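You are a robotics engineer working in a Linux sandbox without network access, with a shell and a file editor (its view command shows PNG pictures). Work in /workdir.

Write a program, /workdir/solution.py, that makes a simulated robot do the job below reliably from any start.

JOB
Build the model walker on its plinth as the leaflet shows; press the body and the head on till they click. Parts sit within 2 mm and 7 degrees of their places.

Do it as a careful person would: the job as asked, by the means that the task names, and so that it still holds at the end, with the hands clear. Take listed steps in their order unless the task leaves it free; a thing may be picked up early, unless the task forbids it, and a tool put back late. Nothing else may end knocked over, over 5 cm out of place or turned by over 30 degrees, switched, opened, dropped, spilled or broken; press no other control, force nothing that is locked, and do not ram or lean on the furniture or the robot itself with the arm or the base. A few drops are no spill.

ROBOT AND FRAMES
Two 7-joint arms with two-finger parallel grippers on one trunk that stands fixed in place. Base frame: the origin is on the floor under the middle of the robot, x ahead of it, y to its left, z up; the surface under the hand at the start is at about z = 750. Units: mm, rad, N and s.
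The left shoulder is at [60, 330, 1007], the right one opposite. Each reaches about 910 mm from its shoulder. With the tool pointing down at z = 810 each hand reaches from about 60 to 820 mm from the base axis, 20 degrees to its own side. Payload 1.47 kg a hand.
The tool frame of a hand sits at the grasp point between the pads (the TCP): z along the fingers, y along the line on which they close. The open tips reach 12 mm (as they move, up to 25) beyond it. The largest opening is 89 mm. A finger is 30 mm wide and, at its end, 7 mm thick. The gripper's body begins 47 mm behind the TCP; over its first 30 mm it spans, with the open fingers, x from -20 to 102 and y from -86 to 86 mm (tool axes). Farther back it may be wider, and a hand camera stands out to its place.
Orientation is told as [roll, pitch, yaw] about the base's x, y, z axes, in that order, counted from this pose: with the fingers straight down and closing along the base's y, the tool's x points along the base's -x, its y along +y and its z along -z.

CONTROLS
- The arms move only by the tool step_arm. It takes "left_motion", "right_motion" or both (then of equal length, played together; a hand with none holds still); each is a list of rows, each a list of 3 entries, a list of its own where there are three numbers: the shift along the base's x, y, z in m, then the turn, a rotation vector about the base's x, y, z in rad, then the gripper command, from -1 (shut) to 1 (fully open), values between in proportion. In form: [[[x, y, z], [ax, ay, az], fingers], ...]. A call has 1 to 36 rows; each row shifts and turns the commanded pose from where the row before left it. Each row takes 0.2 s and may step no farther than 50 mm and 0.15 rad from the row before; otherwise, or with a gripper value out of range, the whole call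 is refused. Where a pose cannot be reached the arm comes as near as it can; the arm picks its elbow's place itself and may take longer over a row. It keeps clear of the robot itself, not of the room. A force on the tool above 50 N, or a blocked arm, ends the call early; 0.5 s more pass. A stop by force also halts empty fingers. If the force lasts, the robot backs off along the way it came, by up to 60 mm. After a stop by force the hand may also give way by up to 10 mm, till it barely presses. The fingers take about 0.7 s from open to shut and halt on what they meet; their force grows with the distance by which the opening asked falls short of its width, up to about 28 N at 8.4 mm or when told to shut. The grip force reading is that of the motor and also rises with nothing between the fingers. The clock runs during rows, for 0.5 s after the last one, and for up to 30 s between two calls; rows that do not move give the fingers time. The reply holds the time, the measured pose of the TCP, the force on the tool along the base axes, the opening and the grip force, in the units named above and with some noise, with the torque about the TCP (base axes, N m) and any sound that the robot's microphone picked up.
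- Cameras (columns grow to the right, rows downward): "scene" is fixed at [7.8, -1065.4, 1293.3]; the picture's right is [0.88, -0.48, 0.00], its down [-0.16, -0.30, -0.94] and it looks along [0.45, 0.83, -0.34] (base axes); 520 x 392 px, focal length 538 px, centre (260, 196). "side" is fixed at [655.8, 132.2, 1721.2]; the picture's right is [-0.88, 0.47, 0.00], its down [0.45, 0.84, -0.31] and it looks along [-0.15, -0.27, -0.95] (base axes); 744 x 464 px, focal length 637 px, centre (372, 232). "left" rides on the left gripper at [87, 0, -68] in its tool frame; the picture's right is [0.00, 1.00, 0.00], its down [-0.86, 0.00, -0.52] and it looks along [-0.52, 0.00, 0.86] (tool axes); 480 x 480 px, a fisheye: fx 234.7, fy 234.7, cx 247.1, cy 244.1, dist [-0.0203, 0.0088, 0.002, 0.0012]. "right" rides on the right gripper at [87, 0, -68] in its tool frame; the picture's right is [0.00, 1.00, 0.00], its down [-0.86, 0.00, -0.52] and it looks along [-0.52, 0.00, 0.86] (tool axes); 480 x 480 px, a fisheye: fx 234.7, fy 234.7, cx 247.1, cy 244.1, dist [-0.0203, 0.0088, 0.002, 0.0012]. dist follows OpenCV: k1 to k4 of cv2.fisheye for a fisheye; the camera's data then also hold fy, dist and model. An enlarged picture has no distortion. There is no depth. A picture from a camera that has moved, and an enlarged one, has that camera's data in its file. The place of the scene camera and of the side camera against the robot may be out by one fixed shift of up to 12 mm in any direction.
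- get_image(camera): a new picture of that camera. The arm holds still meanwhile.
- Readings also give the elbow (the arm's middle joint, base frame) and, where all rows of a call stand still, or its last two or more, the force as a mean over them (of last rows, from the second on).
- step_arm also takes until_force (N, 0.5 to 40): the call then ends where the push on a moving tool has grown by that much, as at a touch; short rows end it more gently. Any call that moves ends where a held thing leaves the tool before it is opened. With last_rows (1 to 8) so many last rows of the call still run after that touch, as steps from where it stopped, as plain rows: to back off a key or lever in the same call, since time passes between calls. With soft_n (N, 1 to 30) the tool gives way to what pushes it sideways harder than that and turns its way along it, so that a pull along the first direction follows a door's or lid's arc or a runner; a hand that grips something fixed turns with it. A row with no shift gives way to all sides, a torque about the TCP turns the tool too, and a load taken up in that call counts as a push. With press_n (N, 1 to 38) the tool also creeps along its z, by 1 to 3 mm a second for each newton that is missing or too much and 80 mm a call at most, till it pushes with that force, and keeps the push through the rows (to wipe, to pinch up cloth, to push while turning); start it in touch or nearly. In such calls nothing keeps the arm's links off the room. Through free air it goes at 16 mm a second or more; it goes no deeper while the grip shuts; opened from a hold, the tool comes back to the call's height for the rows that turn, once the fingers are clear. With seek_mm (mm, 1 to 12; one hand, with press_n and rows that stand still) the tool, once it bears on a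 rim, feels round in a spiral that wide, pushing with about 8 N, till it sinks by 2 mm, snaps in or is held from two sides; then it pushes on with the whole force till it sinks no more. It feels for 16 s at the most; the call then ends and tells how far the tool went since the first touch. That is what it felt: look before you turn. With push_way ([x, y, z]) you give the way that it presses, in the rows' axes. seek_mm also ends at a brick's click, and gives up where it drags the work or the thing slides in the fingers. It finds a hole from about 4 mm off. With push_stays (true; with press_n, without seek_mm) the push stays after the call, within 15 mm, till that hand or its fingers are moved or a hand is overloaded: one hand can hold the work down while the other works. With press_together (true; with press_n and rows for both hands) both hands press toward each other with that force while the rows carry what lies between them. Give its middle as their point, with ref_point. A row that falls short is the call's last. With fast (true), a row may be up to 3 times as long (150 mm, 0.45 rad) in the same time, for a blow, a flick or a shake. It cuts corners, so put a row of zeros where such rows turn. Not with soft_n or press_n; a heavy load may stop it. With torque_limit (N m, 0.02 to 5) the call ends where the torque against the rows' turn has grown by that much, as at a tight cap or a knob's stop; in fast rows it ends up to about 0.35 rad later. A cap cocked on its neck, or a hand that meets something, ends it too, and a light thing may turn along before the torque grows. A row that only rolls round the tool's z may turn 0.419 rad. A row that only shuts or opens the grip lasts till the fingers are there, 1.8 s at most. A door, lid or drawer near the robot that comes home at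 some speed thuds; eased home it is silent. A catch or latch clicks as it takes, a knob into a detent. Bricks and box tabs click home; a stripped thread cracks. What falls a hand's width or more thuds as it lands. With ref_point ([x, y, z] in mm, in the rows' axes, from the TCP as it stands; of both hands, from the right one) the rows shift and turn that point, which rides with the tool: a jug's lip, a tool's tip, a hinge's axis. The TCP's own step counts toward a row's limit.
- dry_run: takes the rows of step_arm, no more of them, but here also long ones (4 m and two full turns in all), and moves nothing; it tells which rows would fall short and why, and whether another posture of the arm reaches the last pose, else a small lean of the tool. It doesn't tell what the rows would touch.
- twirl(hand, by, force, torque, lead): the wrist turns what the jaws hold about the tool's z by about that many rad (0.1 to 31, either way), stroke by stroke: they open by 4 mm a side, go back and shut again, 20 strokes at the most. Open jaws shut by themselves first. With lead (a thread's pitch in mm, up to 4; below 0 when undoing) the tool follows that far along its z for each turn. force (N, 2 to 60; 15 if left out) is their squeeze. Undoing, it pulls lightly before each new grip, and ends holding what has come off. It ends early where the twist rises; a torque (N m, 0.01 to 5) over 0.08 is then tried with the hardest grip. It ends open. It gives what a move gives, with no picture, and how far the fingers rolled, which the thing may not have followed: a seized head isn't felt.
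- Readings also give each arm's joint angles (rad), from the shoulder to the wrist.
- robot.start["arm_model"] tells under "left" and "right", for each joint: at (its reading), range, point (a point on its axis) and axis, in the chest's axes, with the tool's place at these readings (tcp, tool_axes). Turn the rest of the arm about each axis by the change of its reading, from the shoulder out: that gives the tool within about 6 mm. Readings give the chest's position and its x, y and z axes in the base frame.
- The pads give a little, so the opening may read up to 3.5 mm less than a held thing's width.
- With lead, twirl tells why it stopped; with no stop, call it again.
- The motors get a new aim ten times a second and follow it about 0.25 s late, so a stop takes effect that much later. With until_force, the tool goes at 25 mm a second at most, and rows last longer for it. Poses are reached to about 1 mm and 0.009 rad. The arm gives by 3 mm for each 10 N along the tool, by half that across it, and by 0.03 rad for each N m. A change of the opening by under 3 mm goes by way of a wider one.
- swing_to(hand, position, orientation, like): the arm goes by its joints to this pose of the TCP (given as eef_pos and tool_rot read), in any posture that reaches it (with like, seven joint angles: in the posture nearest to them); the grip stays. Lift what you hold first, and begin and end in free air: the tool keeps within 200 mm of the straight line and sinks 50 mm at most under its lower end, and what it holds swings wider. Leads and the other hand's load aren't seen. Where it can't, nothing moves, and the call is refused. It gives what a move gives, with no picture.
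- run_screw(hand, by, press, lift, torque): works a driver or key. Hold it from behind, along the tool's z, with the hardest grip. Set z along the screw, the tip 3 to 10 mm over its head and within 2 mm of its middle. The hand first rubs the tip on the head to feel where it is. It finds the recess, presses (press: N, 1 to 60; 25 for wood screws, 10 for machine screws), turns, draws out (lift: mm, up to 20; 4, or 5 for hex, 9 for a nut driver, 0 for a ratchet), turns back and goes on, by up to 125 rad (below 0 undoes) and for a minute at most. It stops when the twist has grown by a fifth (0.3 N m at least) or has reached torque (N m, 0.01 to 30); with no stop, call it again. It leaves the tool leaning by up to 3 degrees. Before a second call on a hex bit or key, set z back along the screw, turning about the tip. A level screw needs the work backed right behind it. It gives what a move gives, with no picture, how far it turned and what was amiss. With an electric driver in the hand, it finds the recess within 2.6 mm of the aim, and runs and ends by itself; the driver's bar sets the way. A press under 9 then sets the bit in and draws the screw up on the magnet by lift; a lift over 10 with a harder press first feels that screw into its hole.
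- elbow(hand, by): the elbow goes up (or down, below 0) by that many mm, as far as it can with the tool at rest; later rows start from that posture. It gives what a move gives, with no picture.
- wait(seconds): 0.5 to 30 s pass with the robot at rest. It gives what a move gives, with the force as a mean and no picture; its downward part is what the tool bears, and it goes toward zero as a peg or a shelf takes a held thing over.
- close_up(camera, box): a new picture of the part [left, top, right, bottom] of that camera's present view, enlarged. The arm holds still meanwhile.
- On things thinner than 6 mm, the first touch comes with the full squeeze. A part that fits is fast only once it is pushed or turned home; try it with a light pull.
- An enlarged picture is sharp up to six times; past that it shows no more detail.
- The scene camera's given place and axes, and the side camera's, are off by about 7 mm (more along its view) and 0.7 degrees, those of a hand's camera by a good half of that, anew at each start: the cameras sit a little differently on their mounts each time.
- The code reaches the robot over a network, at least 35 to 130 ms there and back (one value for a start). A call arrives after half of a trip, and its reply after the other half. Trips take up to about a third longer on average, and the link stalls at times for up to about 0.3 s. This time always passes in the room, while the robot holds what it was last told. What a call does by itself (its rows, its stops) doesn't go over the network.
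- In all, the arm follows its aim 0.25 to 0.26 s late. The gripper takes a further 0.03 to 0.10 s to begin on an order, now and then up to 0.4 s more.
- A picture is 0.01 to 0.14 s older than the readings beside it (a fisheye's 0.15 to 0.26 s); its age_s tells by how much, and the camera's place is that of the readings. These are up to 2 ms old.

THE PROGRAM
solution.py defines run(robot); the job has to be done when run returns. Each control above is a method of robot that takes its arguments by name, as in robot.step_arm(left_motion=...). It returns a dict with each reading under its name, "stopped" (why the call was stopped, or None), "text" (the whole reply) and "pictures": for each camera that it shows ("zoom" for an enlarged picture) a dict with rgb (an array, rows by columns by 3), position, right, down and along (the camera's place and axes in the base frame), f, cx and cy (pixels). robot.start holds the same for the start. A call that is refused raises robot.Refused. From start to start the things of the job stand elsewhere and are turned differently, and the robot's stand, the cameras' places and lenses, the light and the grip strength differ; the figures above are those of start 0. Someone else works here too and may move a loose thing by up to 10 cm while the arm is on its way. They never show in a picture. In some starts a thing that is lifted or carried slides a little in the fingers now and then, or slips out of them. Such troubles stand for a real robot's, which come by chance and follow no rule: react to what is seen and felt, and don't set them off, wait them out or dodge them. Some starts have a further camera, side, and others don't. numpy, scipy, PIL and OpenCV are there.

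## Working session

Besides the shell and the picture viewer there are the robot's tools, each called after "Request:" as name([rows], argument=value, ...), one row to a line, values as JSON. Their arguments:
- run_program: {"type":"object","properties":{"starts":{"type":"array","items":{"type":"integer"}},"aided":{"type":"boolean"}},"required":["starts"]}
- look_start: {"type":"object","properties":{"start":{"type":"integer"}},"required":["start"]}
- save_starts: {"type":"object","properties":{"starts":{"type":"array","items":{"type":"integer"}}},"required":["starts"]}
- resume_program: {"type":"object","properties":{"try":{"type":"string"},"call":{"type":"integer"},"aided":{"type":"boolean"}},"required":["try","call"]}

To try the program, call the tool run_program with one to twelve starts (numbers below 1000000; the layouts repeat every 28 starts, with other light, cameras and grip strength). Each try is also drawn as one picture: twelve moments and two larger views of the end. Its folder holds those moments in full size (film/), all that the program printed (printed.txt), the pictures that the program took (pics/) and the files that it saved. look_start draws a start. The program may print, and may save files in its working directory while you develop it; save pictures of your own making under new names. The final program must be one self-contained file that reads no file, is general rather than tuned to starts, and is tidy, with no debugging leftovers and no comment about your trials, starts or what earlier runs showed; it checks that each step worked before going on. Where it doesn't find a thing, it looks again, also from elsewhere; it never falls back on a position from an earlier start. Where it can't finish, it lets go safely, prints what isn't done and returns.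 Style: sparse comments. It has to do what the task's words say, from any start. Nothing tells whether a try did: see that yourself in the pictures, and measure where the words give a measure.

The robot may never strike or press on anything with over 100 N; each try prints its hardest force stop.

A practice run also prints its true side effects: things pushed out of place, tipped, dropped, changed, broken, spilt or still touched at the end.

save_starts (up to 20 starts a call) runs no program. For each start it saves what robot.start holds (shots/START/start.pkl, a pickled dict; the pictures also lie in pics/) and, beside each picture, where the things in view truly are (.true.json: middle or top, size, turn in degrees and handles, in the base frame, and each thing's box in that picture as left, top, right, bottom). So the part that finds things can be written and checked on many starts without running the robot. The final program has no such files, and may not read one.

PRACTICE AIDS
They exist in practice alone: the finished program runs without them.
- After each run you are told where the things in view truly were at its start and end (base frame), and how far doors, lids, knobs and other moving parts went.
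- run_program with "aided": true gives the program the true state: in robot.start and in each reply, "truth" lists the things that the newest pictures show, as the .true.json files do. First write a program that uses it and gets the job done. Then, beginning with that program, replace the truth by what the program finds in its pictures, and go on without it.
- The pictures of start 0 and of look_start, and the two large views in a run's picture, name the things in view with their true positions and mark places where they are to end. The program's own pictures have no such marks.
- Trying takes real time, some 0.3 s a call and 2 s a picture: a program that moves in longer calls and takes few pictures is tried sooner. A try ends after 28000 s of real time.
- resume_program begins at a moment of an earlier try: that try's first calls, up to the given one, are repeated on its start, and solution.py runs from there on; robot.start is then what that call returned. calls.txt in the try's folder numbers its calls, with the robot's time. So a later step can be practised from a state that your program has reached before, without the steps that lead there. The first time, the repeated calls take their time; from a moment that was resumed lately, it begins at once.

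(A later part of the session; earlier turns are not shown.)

```bash
cd /workdir && cat src/a_geom.py src/b_parts.py src/c_arm.py
```

```text
"""Builds the model walker on its plinth. Units: mm, rad, N. Poses are 4x4 matrices."""
import collections
import contextlib
import functools
import itertools
import math

import cv2
import numpy as np
from scipy.ndimage import map_coordinates
from scipy.spatial import ConvexHull, cKDTree
from scipy.spatial.transform import Rotation

# ---------------------------------------------------------------- geometry

X, Y, Z = np.eye(3)


def unit(v):
    v = np.asarray(v, float)
    return v / np.maximum(np.linalg.norm(v, axis=-1, keepdims=True), 1e-12)


def rot(v):
    return cv2.Rodrigues(np.asarray(v, float))[0]


def rotvec(R):
    return Rotation.from_matrix(R[:3, :3]).as_rotvec()


def pose(p=(0, 0, 0), R=np.eye(3)):
    T = np.eye(4)
    T[:3, :3], T[:3, 3] = R, p
    return T


def inv(T):
    return pose(-T[:3, :3].T @ T[:3, 3], T[:3, :3].T)


def apply(T, points):
    return np.asarray(points) @ T[:3, :3].T + T[:3, 3]


def shifted(T, d):
    return pose(T[:3, 3] + d, T[:3, :3])


def turned(T, w, about):
    R = rot(w)
    return pose(about + R @ (T[:3, 3] - about), R @ T[:3, :3])


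def gap(A, B, point=(0, 0, 0)):
    """Distance (at a point of the body) and angle between two poses."""
    cos = (np.trace(A[:3, :3].T @ B[:3, :3]) - 1) / 2
    return np.linalg.norm(apply(A, point) - apply(B, point)), math.acos(min(1, max(-1, cos)))


def angle(a, b):
    return math.acos(min(1, max(-1, float(unit(a) @ unit(b)))))


def tilt(T):
    return angle(T[:3, 2], Z)


def heading(T):
    return math.atan2(T[1, 0] - T[0, 1], T[0, 0] + T[1, 1])


def wrap(a):
    return (a + math.pi) % (2 * math.pi) - math.pi


def arc(a, b):
    """The shortest rotation that takes direction a to b."""
    axis = np.cross(a, b)
    if np.linalg.norm(axis) < 1e-6:
        axis = np.cross(a, X if abs(unit(a)[0]) < .9 else Y)
    return rot(unit(axis) * angle(a, b))


def middle_of(points):
    points = np.reshape(points, (-1, 3))
    return (points.min(0) + points.max(0)) / 2


def sphere(n):
    k = np.arange(n) + .5
    z, a = 1 - 2 * k / n, k * math.pi * (3 - 5 ** .5)
    return np.c_[np.sqrt(1 - z * z) * np.cos(a), np.sqrt(1 - z * z) * np.sin(a), z]


def box(x, y, z, r=0):
    """Corners of a box given by its three ranges (a number: symmetric), rounded by r."""
    spans = np.array([(-s, s) if np.isscalar(s) else s for s in (x, y, z)], float)
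    if not r:
        return np.array(list(itertools.product(*spans)))
    octant = unit([d for d in itertools.product(range(3), repeat=3) if sum(d) == 2])
    middle, half = spans.mean(1), np.abs(np.diff(spans)[:, 0]) / 2 - r
    return np.vstack([middle + np.array(s) * (half + r * octant)
                      for s in itertools.product((-1, 1), repeat=3)])


def disc(axis, centre, radius, n=16):
    a = np.arange(n) * 2 * math.pi / n
    return np.roll(np.c_[0 * a, np.cos(a), np.sin(a)], axis, 1) * radius * 1.01 + centre


def rod(axis, centre, radius, span):
    return np.vstack([disc(axis, np.add(centre, np.eye(3)[axis] * s), radius) for s in span])


def peg(x, y, z0, z1, chamfer, inset):
    return np.vstack([box(x, y, (z0, z1 - chamfer)), box(x - inset, y - inset, (z1, z1))])


YELLOW, TEAL, RED, GREY, CLAY, WHITE, WOOD, PLAIN, STEEL = range(9)


class Shape:
    """A union of coloured convex solids, each given by its corner points."""

    def __init__(self, solids, step=1.5):
        self.colours, self.step = np.array([c for c, _ in solids] + [-1]), step
        self.solids = [np.asarray(v, float) for _, v in solids]
        self.corners = np.vstack(self.solids)
        self.centre = middle_of(self.corners)
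        self.radius = np.linalg.norm(self.corners - self.centre, axis=1).max()
        self.hull = self.corners[ConvexHull(self.corners).vertices]
        self.planes, self.facets, edges = [], [], []
        for k, verts in enumerate(self.solids):
            hull = ConvexHull(verts)
            eq = hull.equations
            self.planes.append(eq[np.unique(eq.round(4), axis=0, return_index=True)[1]])
            self.facets += [(verts[tri], e[:3]) for tri, e in zip(hull.simplices, eq)]
            for i, (tri, around) in enumerate(zip(hull.simplices, hull.neighbors)):
                for m, j in enumerate(around):
                    if j > i and eq[i, :3] @ eq[j, :3] < .9999:
                        a, b = verts[np.delete(tri, m)]
                        length = np.linalg.norm(b - a)
                        n = int(length / step + .5)
                        edges += [np.r_[a + (b - a) * (s + .5) / n, (b - a) / length, eq[i, :3], eq[j, :3], k]
                                  for s in range(n)]
        self.edges = np.array(edges)
        limit = np.array([.87 if len(v) <= 20 else .62 for v in self.solids])[self.edges[:, 12].astype(int)]
        self.sharp = (self.edges[:, 6:9] * self.edges[:, 9:12]).sum(1) < limit
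        self.balls = np.array([np.r_[v.mean(0), np.linalg.norm(v - v.mean(0), axis=1).max()]
                               for v in self.solids])

    def cloud(self):
        return np.vstack([self.edges[::2, :3], self.surface(2.5 * self.step)])

    def mass_centre(self):
        return np.average(self.balls[:, :3], 0, [ConvexHull(v).volume for v in self.solids])

    def cast(self, origin, rays):
        """For unit rays from one origin: how far off the first solid is, and its number (-1: none)."""
        depth, first = np.full(len(rays), np.inf), np.full(len(rays), -1)
        to = self.balls[:, :3] - origin
        near = (to ** 2).sum(1) - (rays @ to.T) ** 2 < self.balls[:, 3] ** 2
        for k in np.flatnonzero(near.any(0)):
            i = np.flatnonzero(near[:, k])
            normals, offsets = self.planes[k][:, :3], self.planes[k][:, 3]
            slope = normals @ rays[i].T + 1e-12
            t = -(normals @ origin + offsets)[:, None] / slope
            enter = np.where(slope < 0, t, 0).max(0)
            hit = (enter < np.where(slope > 0, t, np.inf).min(0)) & (enter < depth[i])
            depth[i[hit]], first[i[hit]] = enter[hit], k
        return depth, first

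    def distance(self, points):
        """About how far points are from the shape; below zero inside."""
        return np.min([(p[:, :3] @ points.T + p[:, 3:]).max(0) for p in self.planes], axis=0)

    def surface(self, step):
        """Points spread over the outer surface."""
        rng = np.random.default_rng(0)
        corners, normals = (np.array(v) for v in zip(*self.facets))
        area = np.linalg.norm(np.cross(corners[:, 1] - corners[:, 0], corners[:, 2] - corners[:, 0]), axis=1) / 2
        i = np.searchsorted(np.cumsum(area), np.arange(step ** 2 / 2, area.sum() - 1e-6, step ** 2))
        points = np.einsum('nk,nkd->nd', rng.dirichlet((1, 1, 1), len(i)), corners[i])
        return points[self.distance(points + .05 * normals[i]) > 0]


# ---------------------------------------------------------------- the parts
# Each part's origin is the middle of its underside; its front faces -y.

def socket(x, y, at=(0, 0, 0)):
    return PLAIN, box(x, y, (-.05, 1)) + at


def arm_solids(side):
    return [(TEAL, box(9, 12, (28.6, 50.6), 1.7)),
            (GREY, box(5.7, 5.8, (14, 30))),
            (YELLOW, box(9, (-20.1, 11), (0, 15.4), 1.4)),
            (GREY, peg(4, 4, 8.5, 20.1, 2, 1.5)[:, ::-1] * (side, 1, 1) + (0, 0, 39.6)),
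            (PLAIN, box((-side * 9.3, -side * 8), 10.1, (40.7, 46.6)))]


SHAPES = dict(
    plinth=Shape([(GREY, box(58, 42, (0, 18), 1)),
                  (CLAY, box(55, 39, (17, 18.1))),
                  *[(GREY, peg(5, 8, 17.5, 28.1, 2, 1.5) + (x, 0, 0)) for x in (-15, 15)],
                  (TEAL, box((36, 52), (14, 30), (17, 32.2), .9)),
                  (RED, box((-52, -38), (18, 32), (17, 28.2), .9)),
                  (PLAIN, box(28, (-42.3, -41), (4.1, 14.5)))], 2.5),
    leg=Shape([(YELLOW, box(11.5, (-14, 16), (0, 13.8))),
               (GREY, np.vstack([box(11.5, (-14, -14), (0, 13.5)), box(11.5, (-26.2, -26.2), (0, 4))])),
               (YELLOW, box(8.5, (-10, 9), (13, 36.1), 1.3)),
               (TEAL, box(5.4, (-10.7, -9), (18.3, 33.9))),
               (GREY, rod(0, (0, -1.1, 39), 6.45, (-10, 10))),
               (GREY, box(7, 8.1, (42.2, 58.3), .9)),
               (GREY, peg(4.5, 4.5, 58, 67.4, 2, 1.5)),
               socket(5.2, 8.2)]),
    hip=Shape([(GREY, box(24.5, 13, (0, 17.9))),
               (GREY, rod(2, (0, 0, 0), 12.1, (17.5, 21.05))),
               (GREY, peg(6, 6, 20.5, 31.1, 2, 1.5)),
               (RED, np.vstack([box(8, (-17, -12.5), (10, 17)), box(3.7, (-17, -12.5), (.1, .1))])),
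               socket(4.7, 4.7, (-15, 0, 0)), socket(4.7, 4.7, (15, 0, 0))]),
    body=Shape([(YELLOW, box(25, 17, (0, 42))),
                (GREY, rod(2, (0, -1, 0), 9, (41.5, 44.2))),
                (GREY, peg(4.5, 4.5, 44, 52.3, 2, 1.5) + (0, -1, 0)),
                (TEAL, np.vstack([box(23.1, (-17, -17), (10, 41.2)), box(18.1, (-24.1, -24.1), (18, 35.2))])),
                (GREY, np.vstack([box(7, (20.8, 23.8), (8, 31.2)), box(5, (21.6, 23), (34.2, 34.2))])),
                (GREY, box(1.8, (16.5, 21.3), (8, 34.2))),
                (PLAIN, box(25.05, (-5.2, 3.2), (26.3, 34.7))),
                (PLAIN, box(22, (-17.3, -16), (2.5, 8.1))),
                socket(6.1, 6.1, (0, -1, 0))]),
    engine=Shape([(RED, box(17, 10.5, (0, 34.1))),
                  *[(GREY, rod(2, (x, 2.5, 0), r, span)) for x in (-9, 9)
                    for r, span in ((3.9, (33.5, 44.7)), (4.76, (44.7, 47.2)))],
                  (PLAIN, box(3.3, (-10.55, -7.7), (-.05, 28.5))),
                  (PLAIN, box(7.35, (-7.7, -4.1), (-.05, 1))),
                  *[(GREY, box(12, (9.5, 10.9), (z - 1.3, z + 1.3))) for z in (8.3, 13.3, 18.3, 23.3)]]),
    claw=Shape(arm_solids(1) + [
        (GREY, np.vstack([box((3 * s, 9 * s), (-19.5, -29.2), (1.3, 13.4)),
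                          box((3 * s, 3.1 * s), (-37.2, -37.2), (1.3, 13.4))])) for s in (-1, 1)]),
    drill=Shape(arm_solids(-1) + [
        (STEEL, np.vstack([disc(1, (0, -20.1, 7.4), 8.1), disc(1, (0, -40.3, 7.4), .4)]))]),
    head=Shape([(YELLOW, box(11.9, 11.4, (0, 16.2))),
                (YELLOW, np.vstack([box(12.1, 11.6, (16.2, 16.2)), box(8, 8, (21.3, 21.3))])),
                (GREY, box(9.9, (-12.2, -10), (7.4, 13.6))),
                (TEAL, box(8.45, (-12.8, -10), (8.9, 12.4))),
                socket(4.6, 4.6, (0, -.5, 0))], 1),
    board=Shape([(WHITE, box(240, 130, (0, 9)))], 8),
    leaflet=Shape([(WHITE, np.vstack([box(210, (0, 2), (0, 0)), box(210, (134, 136), (265, 265))]))], 8),
    stand=Shape([(WHITE, np.vstack([box(212, (-5, 193), (0, 0)), box(212, (129, 140), (267, 267))]))], 5))

# The leaflet's steps: a part's place on the plinth, its way in and how long that is, where it
# waits before it lines up, and the numbers of the parts that carry it (the plinth is 0).
Step = collections.namedtuple('Step', 'kind place way travel aside parents clicks')
STEPS = [Step('plinth', (0, 0, 0), -Z, 0, 0, (), False),
         Step('leg', (-15, 0, 18), -Z, 10, 0, (0,), False),
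         Step('leg', (15, 0, 18), -Z, 10, 2 * X, (0,), False),
         Step('hip', (0, 0, 76.3), -Z, 9, 0, (1, 2), False),
         Step('body', (0, 1, 97.35), -Z, 10, 0, (3,), True),
         Step('engine', (0, 29.2, 103.35), -Z, 28, 3 * Y, (4,), False),
         Step('claw', (-34, 0, 88.25), X, 11, -2 * X, (4,), False),
         Step('drill', (34, 0, 88.25), -X, 11, 2 * X, (4,), False),
         Step('head', (0, .5, 141.55), -Z, 8, 0, (4,), True)]

PARTS = dict.fromkeys(step.kind for step in STEPS[1:])
ARMS = (6, 7)


# ---------------------------------------------------------------- arms

DOWN = np.diag([-1., 1., -1.])
WIDEST = 89
TOUCH = 5           # N
STRETCH = 636       # the longest usable span from shoulder to wrist


class Trouble(Exception):
    """A step did not work; it is tried afresh."""


class NoWay(Trouble):
    """An arm cannot get to a pose."""


def tip_reach(width):
    """How far the finger tips stand beyond the TCP at an opening."""
    return math.sqrt(55 ** 2 - (width / 2 - 9.5) ** 2) - 30.5


@functools.lru_cache(256)
def hand_boxes(width, squeeze=None):
    """Boxes (low and high corners, tool frame) round a gripper that closes from width to squeeze."""
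    inner, outer = (squeeze or width) / 2, width / 2
    front, back = max(tip_reach(2 * inner), tip_reach(width)), tip_reach(width)
    finger = [[(-15.5, inner, back - 40), (15.5, outer + 7.5, front)],
              [(-8, inner + 7, back - 45), (8, outer + 13.5, front - 9)],
              [(-16, inner, back - 62), (16, outer + 28, front - 40)],
              [(-16, 0, back - 90), (16, outer + 42, front - 62)]]
    body = [[(-24, -52, -77), (24, 52, -47)], [(-42, -57, -190), (42, 57, -75)],
            [(-56, -21, -123), (-28, 21, -80)], [(30, -15, -143), (93, 15, -82)],
            [(67, -20, -108), (113, 20, -57)], [(-65, -65, -310), (65, 65, -190)]]
    return np.sort(np.concatenate([finger, np.multiply(finger, (1, -1, 1)), body]), axis=1)


def box_corners(boxes):
    return boxes[:, box((0, 1), (0, 1), (0, 1)).astype(int), range(3)].reshape(-1, 3)


def box_distances(boxes, points):
    """For each box, about how near the nearest of the points is."""
    return np.max([np.maximum(boxes[:, :1, k] - points[:, k], points[:, k] - boxes[:, 1:, k])
                   for k in range(3)], axis=0).min(1)


class Link:
    """The line to the robot; keeps the latest readings and what was heard."""

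    def __init__(self, robot):
        self.robot, self.reading, self.heard = robot, robot.start, []

    def call(self, control, **args):
        try:
            reply = getattr(self.robot, control)(**args)
        except self.robot.Refused as refusal:
            raise NoWay(f'{control} was refused: {refusal}') from None
        if 'left_eef_pos' in reply:
            self.reading = reply
        if reply.get('heard'):
            self.heard.append(str(reply['heard']))
        return reply


class Arm:
    def __init__(self, link, name):
        self.link, self.name = link, name
        start = link.robot.start
        model = start['arm_model'][name]
        chest = pose(start['chest position'], np.array(start['chest axes']).T)
        self.axes, self.points = np.array(model['axis']) @ chest[:3, :3].T, apply(chest, model['point'])
        self.zero, self.limits = np.array(model['at']), np.array(model['range'])
        self.tool = chest @ pose(model['tcp'], np.array(model['tool_axes']).T)
        self.shoulder = self.points[0]
        self.side = np.sign(self.shoulder[1])
        self.fingers = 1.

    def read(self, what):
        return np.array(self.link.reading[f'{self.name}_{what}'])

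    @property
    def pose(self):
        return pose(self.read('eef_pos'), Rotation.from_euler('xyz', self.read('tool_rot')).as_matrix() @ DOWN)

    @property
    def opening(self):
        return float(np.clip(self.read('opening'), 0, WIDEST))

    def forward(self, joints):
        """The tool's pose at these joint angles, with each joint's axis and place."""
        R, p, axes, points = np.eye(3), np.zeros(3), [], []
        for axis, point, turn in zip(self.axes, self.points, joints - self.zero):
            axes.append(R @ axis)
            points.append(R @ point + p)
            R = R @ rot(axis * turn)
            p = points[-1] - R @ point
        return pose(p, R) @ self.tool, np.array(axes), np.array(points)

    def solve(self, T, seed=None, spare=.2):
        """Joint angles, elbow up, that bring the tool to T; None where it is out of reach."""
        flange = apply(T, (0, 0, -247)) - self.shoulder
        if not 200 < np.linalg.norm(flange) < STRETCH + 76 or (flange + self.shoulder)[1] * self.side < -220:
            return None
        if seed is None:
            q = np.array([math.atan2(flange[1], flange[0]) * self.axes[0, 2], .2, 0, 1.5, 0, 1.3, 0])
            now, axes, _ = self.forward(q)
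            q[6] = rotvec(arc(T[:3, 2], now[:3, 2]) @ T[:3, :3] @ now[:3, :3].T) @ axes[6]
        else:
            q = np.array(seed)
        free = [0, 1, 3, 4, 5, 6]
        for _ in range(25):
            now, axes, points = self.forward(q)
            miss = np.r_[(T[:3, 3] - now[:3, 3]) / 300, rotvec(T[:3, :3] @ now[:3, :3].T)]
            if np.abs(miss).max() < 1e-3:
                break
            J = np.c_[np.cross(axes, now[:3, 3] - points) / 300, axes][free]
            step = np.linalg.solve(J @ J.T + 1e-3 * np.eye(6), J @ miss)
            q[free] += step / max(1, np.abs(step).max() / .5)
        else:
            return None
        if seed is None:
            q[6] = wrap(q[6])
        inside = (q > self.limits[:, 0] + spare).all() and (q < self.limits[:, 1] - spare).all()
        easy = np.linalg.norm(points[4] - self.shoulder) < STRETCH and q[0] < 1.15 and q[3] < 2.7 and abs(q[4]) < 2.2
        return q if inside and easy else None

    def swing(self, joints, splits=2):
        """Goes to these joint angles; in halves, if the robot finds no way at once."""
        T = self.forward(joints)[0]
        try:
            reply = self.link.call('swing_to', hand=self.name, position=T[:3, 3].tolist(), like=joints.tolist(),
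                                   orientation=Rotation.from_matrix(T[:3, :3] @ DOWN).as_euler('xyz').tolist())
        except NoWay:
            if not splits:
                raise
            self.swing((self.read('joint angles') + joints) / 2, splits - 1)
            self.swing(joints, splits - 1)
        else:
            if reply['stopped']:
                raise Trouble(f'the swing was stopped: {reply["stopped"]}')

    def step(self, shift, turn=np.zeros(3), speed=100, rest=1, **feel):
        """Shifts and turns the tool evenly; tells whether it was stopped on the way."""
        n = int(max(1, np.ceil(np.linalg.norm(shift) / (speed / 5)), np.ceil(np.linalg.norm(turn) / .1)))
        rows = [[(np.asarray(shift) / n / 1000).tolist(), (turn / n).tolist(), self.fingers]] * n
        rows += [[[0, 0, 0], [0, 0, 0], self.fingers]] * rest
        for i in range(0, len(rows), 36):
            if self.link.call('step_arm', **{f'{self.name}_motion': rows[i:i + 36]}, **feel)['stopped']:
                return True
        return False

    def move(self, T, **how):
        now = self.pose
        return self.step(T[:3, 3] - now[:3, 3], rotvec(T[:3, :3] @ now[:3, :3].T), **how)

    def probe(self, T, speed, force=TOUCH):
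        """Goes towards a pose until the same touch is felt twice."""
        for _ in range(5):
            before = self.pose
            if not self.move(T, speed=speed, until_force=force) or gap(before, self.pose)[0] < 1.5:
                return

    def press(self, way, depth, force):
        """Pushes on by some depth, or up to a force, and takes the push off again."""
        before = self.pose
        if not self.step(way * depth, speed=6, until_force=force):
            self.step(way * ((self.pose - before)[:3, 3] @ way - depth), speed=10)

    def grip(self, width):
        fingers = float(np.clip(2 * width / WIDEST - 1, -1, 1))
        if fingers != self.fingers:
            self.fingers = fingers
            self.step(np.zeros(3), rest=0)
```

```bash
cd /workdir && cat src/d_eyes.py src/e_colour.py src/f_fit.py
```

```text
# ---------------------------------------------------------------- cameras

def camera_pose(picture):
    U, _, V = np.linalg.svd(np.array([picture[k] for k in ('right', 'down', 'along')], float).T)
    return pose(picture['position'], U @ V)


def through_lens(lens, points, zoom=1.):
    """Pixels of points that are given in a camera's own axes."""
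    if 'dist' in lens:
        r = np.hypot(points[..., 0], points[..., 1]) + 1e-9
        off_axis = np.arctan2(r, points[..., 2])
        scale = off_axis * np.polyval(np.r_[lens['dist'][::-1], 1], off_axis ** 2) / r
    else:
        scale = 1 / np.maximum(points[..., 2], 1e-3)
    return points[..., :2] * scale[..., None] * lens['f'] * zoom + (lens['cx'], lens['cy'])


def hidden_by_hand(tool, opening, origin, points):
    """Whether a gripper stands between its own camera and these points."""
    boxes = hand_boxes(opening)[:10] + np.array([-1, 1])[:, None] * (.7, .3, .7)
    start = apply(inv(tool), origin)
    way = apply(inv(tool), points) - start + 1e-9
    enter, leave = 0, 1
    for k in range(3):
        a, b = ((boxes[:, end, k, None] - start[k]) / way[:, k] for end in (0, 1))
        enter, leave = np.maximum(enter, np.minimum(a, b)), np.minimum(leave, np.maximum(a, b))
    return (enter < leave).any(0)


class Eye:
    """A hand camera, with what has been learnt of how it truly sits."""

    def __init__(self, arm):
        self.arm = arm
        self.lens = arm.link.robot.start['pictures'][arm.name]
        self.mount = inv(arm.pose) @ camera_pose(self.lens)
        self.error, self.zoom, self.balance = np.eye(4), 1., np.ones(3, np.float32)
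        self.doubt = 6.

    def at(self, tool):
        return tool @ self.mount @ self.error

    def sees(self, tool, point, size, opening=WIDEST):
        camera = self.at(tool)
        rim = point + sphere(8) * size / 2
        return (angle(point - camera[:3, 3], camera[:3, 2]) < .9
                and not hidden_by_hand(tool, opening, camera[:3, 3], rim).any())

    def glance(self):
        reply = self.arm.link.call('get_image', camera=self.arm.name)
        return View(self, reply['pictures'][self.arm.name], self.arm.pose, self.arm.opening)

    def look(self, points, size):
        """An enlarged picture that just takes in balls of this size round one or more points."""
        rim = np.reshape(points, (-1, 1, 3)) + sphere(60) * size / 2
        rim = apply(inv(self.at(self.arm.pose)), rim.reshape(-1, 3))
        uv = through_lens(self.lens, rim)
        middle, half = np.clip((uv.min(0) + uv.max(0)) / 2, 12, 468), np.ptp(uv, axis=0) / 2
        half = np.maximum(half * (1 - .3 * min(1, angle(rim.mean(0), Z) ** 2)), 12)
        frame = np.clip(np.r_[middle - half, middle + half], 0, 480).round()
        reply = self.arm.link.call('close_up', camera=self.arm.name, box=[int(v) for v in frame])
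        return View(self, reply['pictures']['zoom'], self.arm.pose, self.arm.opening)


class View:
    def __init__(self, eye, picture, tool, opening):
        self.eye, self.lens, self.tool, self.opening = eye, picture, tool, opening
        self.given, self.rgb = camera_pose(picture), np.asarray(picture['rgb'], np.uint8)

    @property
    def pose(self):
        return self.given @ self.eye.error

    @property
    def origin(self):
        return self.pose[:3, 3]

    def project(self, points):
        return through_lens(self.lens, apply(inv(self.pose), points), self.eye.zoom)

    def grain(self, point):
        """The size of a pixel at a point."""
        across = arc(Z, point - self.origin).T[:2]
        return 1 / max(np.linalg.norm(self.project(point + across) - self.project(point), axis=1).min(), .05)

    def covers(self, points):
        uv = self.project(points)
        inside = ((uv > 2) & (uv < np.array(self.rgb.shape[1::-1]) - 3)).all(1)
        inside &= unit(points - self.origin) @ self.pose[:3, 2] > .5
        return inside & ~hidden_by_hand(self.tool, self.opening, self.origin, points)

    def colours(self, uv):
        """The picture's colours at a two-dimensional array of pixels, freed of the camera's cast."""
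        uv = uv.astype(np.float32)
        return cv2.remap(self.rgb, uv[..., 0], uv[..., 1], cv2.INTER_LINEAR, borderMode=cv2.BORDER_REPLICATE) * self.eye.balance


# ---------------------------------------------------------------- colours

TABLE_COLOUR = np.array([205, 172, 124], np.float32)
# Mean and spread of log red/green, log green/blue and log brightness, once the table has its own colour.
PALETTE = [
    (YELLOW, (.31, .95, 4.82), (.04, .26, .2)), (YELLOW, (.36, .85, 4.32), (.03, .17, .25)),
    (YELLOW, (.4, 1.1, 4.23), (.04, .18, .28)), (YELLOW, (.38, .72, 3.4), (.05, .17, .3)),
    (YELLOW, (.15, .52, 5.15), (.05, .07, .15)),
    (TEAL, (-.3, .08, 4.09), (.12, .06, .25)), (TEAL, (-.48, -.03, 4.72), (.12, .04, .22)),
    (TEAL, (-.17, .1, 3.5), (.07, .06, .3)),
    (RED, (.76, .3, 4.06), (.1, .07, .28)), (RED, (.68, .19, 4.64), (.1, .05, .22)),
    (RED, (.7, .28, 3.35), (.11, .1, .3)),
    (GREY, (.18, .22, 3.86), (.08, .09, .28)), (GREY, (.07, .1, 4.02), (.04, .04, .28)),
    (GREY, (.03, .02, 4.5), (.03, .03, .33)), (GREY, (.1, .13, 3.1), (.07, .08, .33)),
    (CLAY, (.33, .33, 4.9), (.03, .04, .2)), (CLAY, (.38, .33, 4.4), (.035, .04, .22)),
    (CLAY, (.25, .29, 5.15), (.035, .03, .13)),
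    (WHITE, (.06, .11, 5.2), (.025, .03, .19)), (WHITE, (.04, .09, 5.41), (.03, .04, .13)),
    (WHITE, (0, 0, 5.4), (.09, .1, .12)),
    (WOOD, (.18, .34, 4.88), (.025, .035, .21)), (WOOD, (.16, .3, 5.12), (.025, .035, .16))]


def colour_table():
    level = np.log(((np.arange(64) + .5) / 3.5) ** 2 + 10).astype(np.float32)
    r, g, b = np.meshgrid(level, level, level, indexing='ij', sparse=True)
    odds = np.zeros((64, 64, 64, 9), np.float32)
    for colour, mean, spread in PALETTE:
        far = sum(((v - m) / s) ** 2 for v, m, s in zip((r - g, g - b, (r + g + b) / 3), mean, spread))
        odds[..., colour] += (1 + far / 6) ** -4.5 / np.prod(spread)
    odds /= odds.sum(-1, keepdims=True)
    odds[..., PLAIN] = .8 * odds[..., :CLAY].sum(-1) + .15
    odds[..., STEEL] = odds[..., :PLAIN] @ (.1, .4, .1, .95, .5, .7, .5)
    return odds.reshape(-1, 9)


COLOUR_TABLE = colour_table()


def colour_odds(rgb):
    """For each pixel, how likely it is to be of each colour."""
    level = np.minimum(np.sqrt(rgb) * 3.5, 63).astype(np.int32)
    return COLOUR_TABLE[level[..., 0] << 12 | level[..., 1] << 6 | level[..., 2]]


def paint(shape, T, origin, points):
    """The colour (-1: none) and depth of a shape on the rays from an origin through points."""
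    start = apply(inv(T), origin)
    depth, solid = shape.cast(start, unit(apply(inv(T), points.reshape(-1, 3)) - start))
    return shape.colours[solid].reshape(points.shape[:-1]), depth.reshape(points.shape[:-1])


def in_line(thing, origin, point, reach):
    return np.linalg.norm(np.cross(thing.centre - origin, unit(point - origin))) < thing.shape.radius + reach


class Patch:
    """A square of a view, seen head-on, with how well each colour would explain each of its pixels."""

    def __init__(self, view, centre, half, step, others=()):
        self.origin, self.centre, self.step = view.origin, centre, step
        self.axes, self.n = arc(Z, centre - self.origin), math.ceil(half / step)
        line = np.arange(-self.n, self.n + 1) * step
        self.grid = centre + np.stack(np.meshgrid(line, line), -1) @ self.axes.T[:2]
        odds = colour_odds(view.colours(view.project(self.grid)))
        self.open = view.covers(self.grid.reshape(-1, 3)).reshape(odds.shape[:2]).astype(np.float32)
        self.screen = np.full(self.open.shape, np.inf)
        for other in others:
            if in_line(other, self.origin, centre, 1.5 * half):
                colour, depth = paint(other.shape, other.pose, self.origin, self.grid)
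                self.open *= np.where(colour < 0, 1, 1 - np.take_along_axis(odds, colour[..., None], 2)[..., 0])
                self.screen = np.minimum(self.screen, depth)
        self.open *= self.screen > np.linalg.norm(self.grid - self.origin, axis=-1) - 5
        self.gain = (2 * odds - 1) * self.open[..., None] * step ** 2

    def pixels(self, points):
        local = (points - self.origin) @ self.axes
        return local[..., :2] / local[..., 2:] * np.linalg.norm(self.centre - self.origin) / self.step + self.n

    def score(self, shape, T):
        """The area that a pose explains less the area that it gets wrong, and the area that it covers."""
        colour, depth = paint(shape, T, self.origin, self.grid)
        on = depth < self.screen
        return self.gain[on, colour[on]].sum(), self.open[on].sum() * self.step ** 2

    def slide(self, shape, T, shifts):
        """The same gain for many shifts of a pose."""
        centre, n = apply(T, shape.centre), math.ceil(1.1 * shape.radius / self.step)
        line = np.arange(-n, n + 1) * self.step
        colour = paint(shape, T, self.origin, centre + np.stack(np.meshgrid(line, line), -1) @ self.axes.T[:2])[0]
        total = np.zeros(self.open.shape, np.float32)
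        for c in set(colour.flat) - {-1}:
            total += cv2.filter2D(self.gain[..., c], -1, (colour == c).astype(np.float32), borderType=cv2.BORDER_CONSTANT)
        return map_coordinates(total, self.pixels(centre + shifts).T[::-1], order=1, cval=total.min())


def lattice(*spans):
    """All combinations of shifts, each span being a direction, a reach and a step."""
    lines = [np.outer(np.arange(-(reach // step), reach // step + 1) * step, way) for way, reach, step in spans]
    return sum(line.reshape((-1,) + (1,) * k + (3,)) for k, line in enumerate(lines)).reshape(-1, 3)


def align(shape, T, patches, shifts):
    """The best of some shifts of a pose, and its gain."""
    gain = sum(patch.slide(shape, T, shifts) for patch in patches)
    best = (gain - .02 * (shifts ** 2).sum(1) ** .5).argmax()
    return shifted(T, shifts[best]), gain[best]


# ---------------------------------------------------------------- fitting shapes to pictures

ROUGH = (4, 4, 3, 3, 2, 1.2, .7)        # how far edges are sought, round by round


def nudged(T, step, centre):
    return shifted(turned(T, step[3:6], centre), step[:3])


def offset(A, B, shape):
    """The shift and turn about the shape's middle that take pose A to pose B."""
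    return np.r_[apply(B, shape.centre) - apply(A, shape.centre), rotvec(B[:3, :3] @ A[:3, :3].T)]


def unhidden(view, points, others):
    seen = view.covers(points)
    far = np.linalg.norm(points - view.origin, axis=1)
    for other in others:
        if len(points) and in_line(other, view.origin, points.mean(0), np.ptp(points, axis=0).max()):
            seen &= paint(other.shape, other.pose, view.origin, points)[1] > far - 1
    return seen


def outline(shape, T, view, others=()):
    """Edge points that a view should show: place, outward normal, direction, colours inside and outside."""
    origin, edges = apply(inv(T), view.origin), shape.edges
    rays = unit(edges[:, :3] - origin)
    a, b = (rays * edges[:, 6:9]).sum(1), (rays * edges[:, 9:12]).sum(1)
    keep = (a * b < 0) | ((a < -.15) & (b < -.15) & shape.sharp)
    keep &= np.abs((rays * edges[:, 3:6]).sum(1)) < .97
    edges, rays, rim = edges[keep], rays[keep], (a * b < 0)[keep]
    points, solid = edges[:, :3], edges[:, 12].astype(int)
    far = np.linalg.norm(points - origin, axis=1)
    out = unit(np.cross(rays, edges[:, 3:6]))
    out *= np.sign((out * (edges[:, 6:9] + edges[:, 9:12])).sum(1) + 1e-9)[:, None]
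    depth, hit = (v.reshape(2, -1) for v in
                  shape.cast(origin, unit(np.vstack([points - .25 * out, points + .25 * out]) - origin)))
    inner, outer = shape.colours[hit]
    step = (depth[1] > far - .5) & ((outer != inner) | (depth[1] > far + 2.5))
    keep = (hit[0] == solid) & np.where(rim, step, (hit[1] == solid) & (np.abs(depth[0] - far) < 2))
    keep[keep] = unhidden(view, apply(T, points[keep]), others)
    R = T[:3, :3].T
    return apply(T, points[keep]), out[keep] @ R, edges[keep, 3:6] @ R, inner[keep], outer[keep]


def find_edges(view, edges, reach):
    """How far outward of each expected point the picture has its edge, and how clear that is."""
    points, out, along, inner, outer = edges
    grain = view.grain(points.mean(0))
    step = max(grain, reach / 16)
    n = max(2, round(reach / step))
    s = np.arange(-n - 3, n + 4) * step
    uv = view.project(points)
    across, sideways = view.project(points + out) - uv, unit(view.project(points + along) - uv)
    line = uv[:, None] + s[:, None] * across[:, None]
    profile = sum(view.colours(line + k * sideways[:, None]) for k in (-1.5, 0, 1.5)) / 3
    slope = np.linalg.norm(profile[:, 3:-1] - profile[:, 1:-3], axis=2)
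    clear = np.tanh(slope / (profile[:, 2:-2].mean(2) + 40) / .22)[:, 1:-1]
    own = np.take_along_axis(colour_odds(profile), inner[:, None, None], 2)[..., 0]
    before, beyond = np.maximum(own[:, :-6], own[:, 1:-5]), np.minimum(own[:, 6:], own[:, 5:-1])
    fits = np.where((inner >= PLAIN)[:, None], .5, (.2 + .8 * before) * (1 - .6 * beyond * (inner != outer)[:, None]))
    peak = (slope[:, 1:-1] >= slope[:, 2:]) & (slope[:, 1:-1] > slope[:, :-2])
    merit = peak * clear * fits
    rows, best = np.arange(len(uv)), (merit * np.exp(-1.4 * (s[3:-3] / (n * step)) ** 2)).argmax(1)
    low, top, high = (slope[rows, best + k] for k in range(3))
    fine = np.clip(.5 * (low - high) / np.minimum(low - 2 * top + high, -1e-6), -.5, .5)
    return s[best + 3] + fine * step, merit[rows, best] * clear[rows, best], grain


def edge_terms(shape, T, view, reach, others=()):
    """Normal equations for a shift and turn of the shape and for the camera's zoom, from one view."""
    edges = outline(shape, T, view, others)
    points, out = edges[:2]
    if len(points) < 8:
        return np.zeros((7, 7)), np.zeros(7)
    miss, weight, grain = find_edges(view, edges, reach)
    axis, to = view.pose[:3, 2], points - view.origin
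    J = np.c_[out, np.cross(points - apply(T, shape.centre), out), -(to @ axis) * (out @ axis)]
    weight = weight / (1 + (miss / max(reach / 4, .6 * grain, .12)) ** 2) / (.15 ** 2 + (.7 * grain) ** 2 + (reach / 8) ** 2)
    return J.T @ (J * weight[:, None]), J.T @ (weight * miss)


def slackness(view):
    return np.diag(np.repeat([view.eye.doubt, view.eye.doubt / 300], 3) ** 2)


def fit(shape, T, views, reaches, others=(), prior=None):
    """Moves a shape onto its edges in the views, each of which may be a little out.

    prior(T) gives further normal equations. Returns the pose and the pose as each view has it."""
    slack = np.zeros((len(views), 6))
    for reach in reaches:
        centre = apply(T, shape.centre)
        H, g = prior(T) if prior else (0, 0)
        H, g, terms = H + np.diag(np.repeat([.02, .02 * 20 ** 2], 3)), g + np.zeros(6), []
        for view, own in zip(views, slack):
            Hv, gv = edge_terms(shape, nudged(T, own, centre), view, reach, others)
            Hv, gv, S = Hv[:6, :6], gv[:6] + Hv[:6, :6] @ own, slackness(view)
            soft = np.linalg.inv(np.eye(6) + Hv @ S)
            H, g = H + soft @ Hv, g + soft @ gv
            terms.append((S @ soft, Hv, gv))
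        step = np.linalg.solve(H, g)
        slack = np.array([give @ (gv - Hv @ step) for give, Hv, gv in terms])
        T = nudged(T, step, centre)
    return T, [nudged(T, own, apply(T, shape.centre)) for own in slack]


def edge_support(shape, T, view, others=()):
    """For each edge point that a view should show, how well the picture bears it out (0 to 1)."""
    edges = outline(shape, T, view, others)
    if len(edges[0]) < 8:
        return np.zeros(0)
    miss, weight, grain = find_edges(view, edges, .8)
    return np.minimum(1, 2 * weight) * np.exp(-.5 * (miss / max(.25, .8 * grain)) ** 2)


def calibrate(things):
    """Learns how the cameras truly sit from things that were seen from several sides."""
    eyes = list(dict.fromkeys(view.eye for thing in things for view in thing.views))
    size = 7 * len(eyes) + 6 * len(things)
    sightings = []
    for k, thing in enumerate(things):
        for view in thing.views:
            T = thing.pose
            if view.eye.doubt > 1:
                patch = Patch(view, thing.centre, thing.shape.radius + 25, 2)
                T = align(thing.shape, T, [patch], lattice(*[(way, 24, 1) for way in patch.axes.T[:2]]))[0]
            T = fit(thing.shape, T, [view], (3, 2, 1.2, .7, .5, .5))[1][0]
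            support = edge_support(thing.shape, T, view)
            if len(support) > 40 and support.mean() > .45:
                sightings.append((k, view, inv(view.pose) @ T, view.eye.zoom, *edge_terms(thing.shape, T, view, .5)))
    slack, trust = np.diag(np.r_[[.3] * 3, [.001] * 3, 0] ** 2), np.ones(len(sightings))
    for turn in range(5):
        H, g = np.eye(size) * 1e-6, np.zeros(size)
        for e, eye in enumerate(eyes):
            stiff = np.r_[[5.] * 3, [.007] * 3, .007] ** -2
            H[7 * e:7 * e + 7, 7 * e:7 * e + 7] += np.diag(stiff)
            g[7 * e:7 * e + 7] -= stiff * np.r_[eye.error[:3, 3], rotvec(eye.error), eye.zoom - 1]
        for i, (k, view, seen, zoom, Hv, gv) in enumerate(sightings):
            thing, R, e, t = things[k], view.pose[:3, :3], 7 * eyes.index(view.eye), 7 * len(eyes) + 6 * k
            J = np.zeros((7, size))
            J[:6, t:t + 6], J[:3, e:e + 3], J[3:6, e + 3:e + 6], J[6, e + 6] = np.eye(6), -R, -R, 1
            J[:3, e + 3:e + 6] = np.cross(thing.centre - view.origin, R.T).T
            miss = np.r_[offset(thing.pose, view.pose @ seen, thing.shape), zoom - view.eye.zoom]
            soft = np.linalg.inv(np.eye(7) + Hv @ slack)
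            if turn > 1:
                trust[i] = 1 / (1 + miss @ soft @ Hv @ miss / 30)
            H += trust[i] * J.T @ soft @ Hv @ J
            g += trust[i] * J.T @ soft @ (gv + Hv @ miss)
        step = np.linalg.solve(H, g)
        for eye, own in zip(eyes, step[:7 * len(eyes)].reshape(-1, 7)):
            eye.error, eye.zoom = eye.error @ pose(own[:3], rot(own[3:6])), eye.zoom + own[6]
        for thing, own in zip(things, step[7 * len(eyes):].reshape(-1, 6)):
            thing.pose = nudged(thing.pose, own, thing.centre)
    spread = np.sqrt(np.diag(np.linalg.inv(H)))
    for e, eye in enumerate(eyes):
        eye.doubt = max(.4, spread[7 * e:7 * e + 3].max())
```

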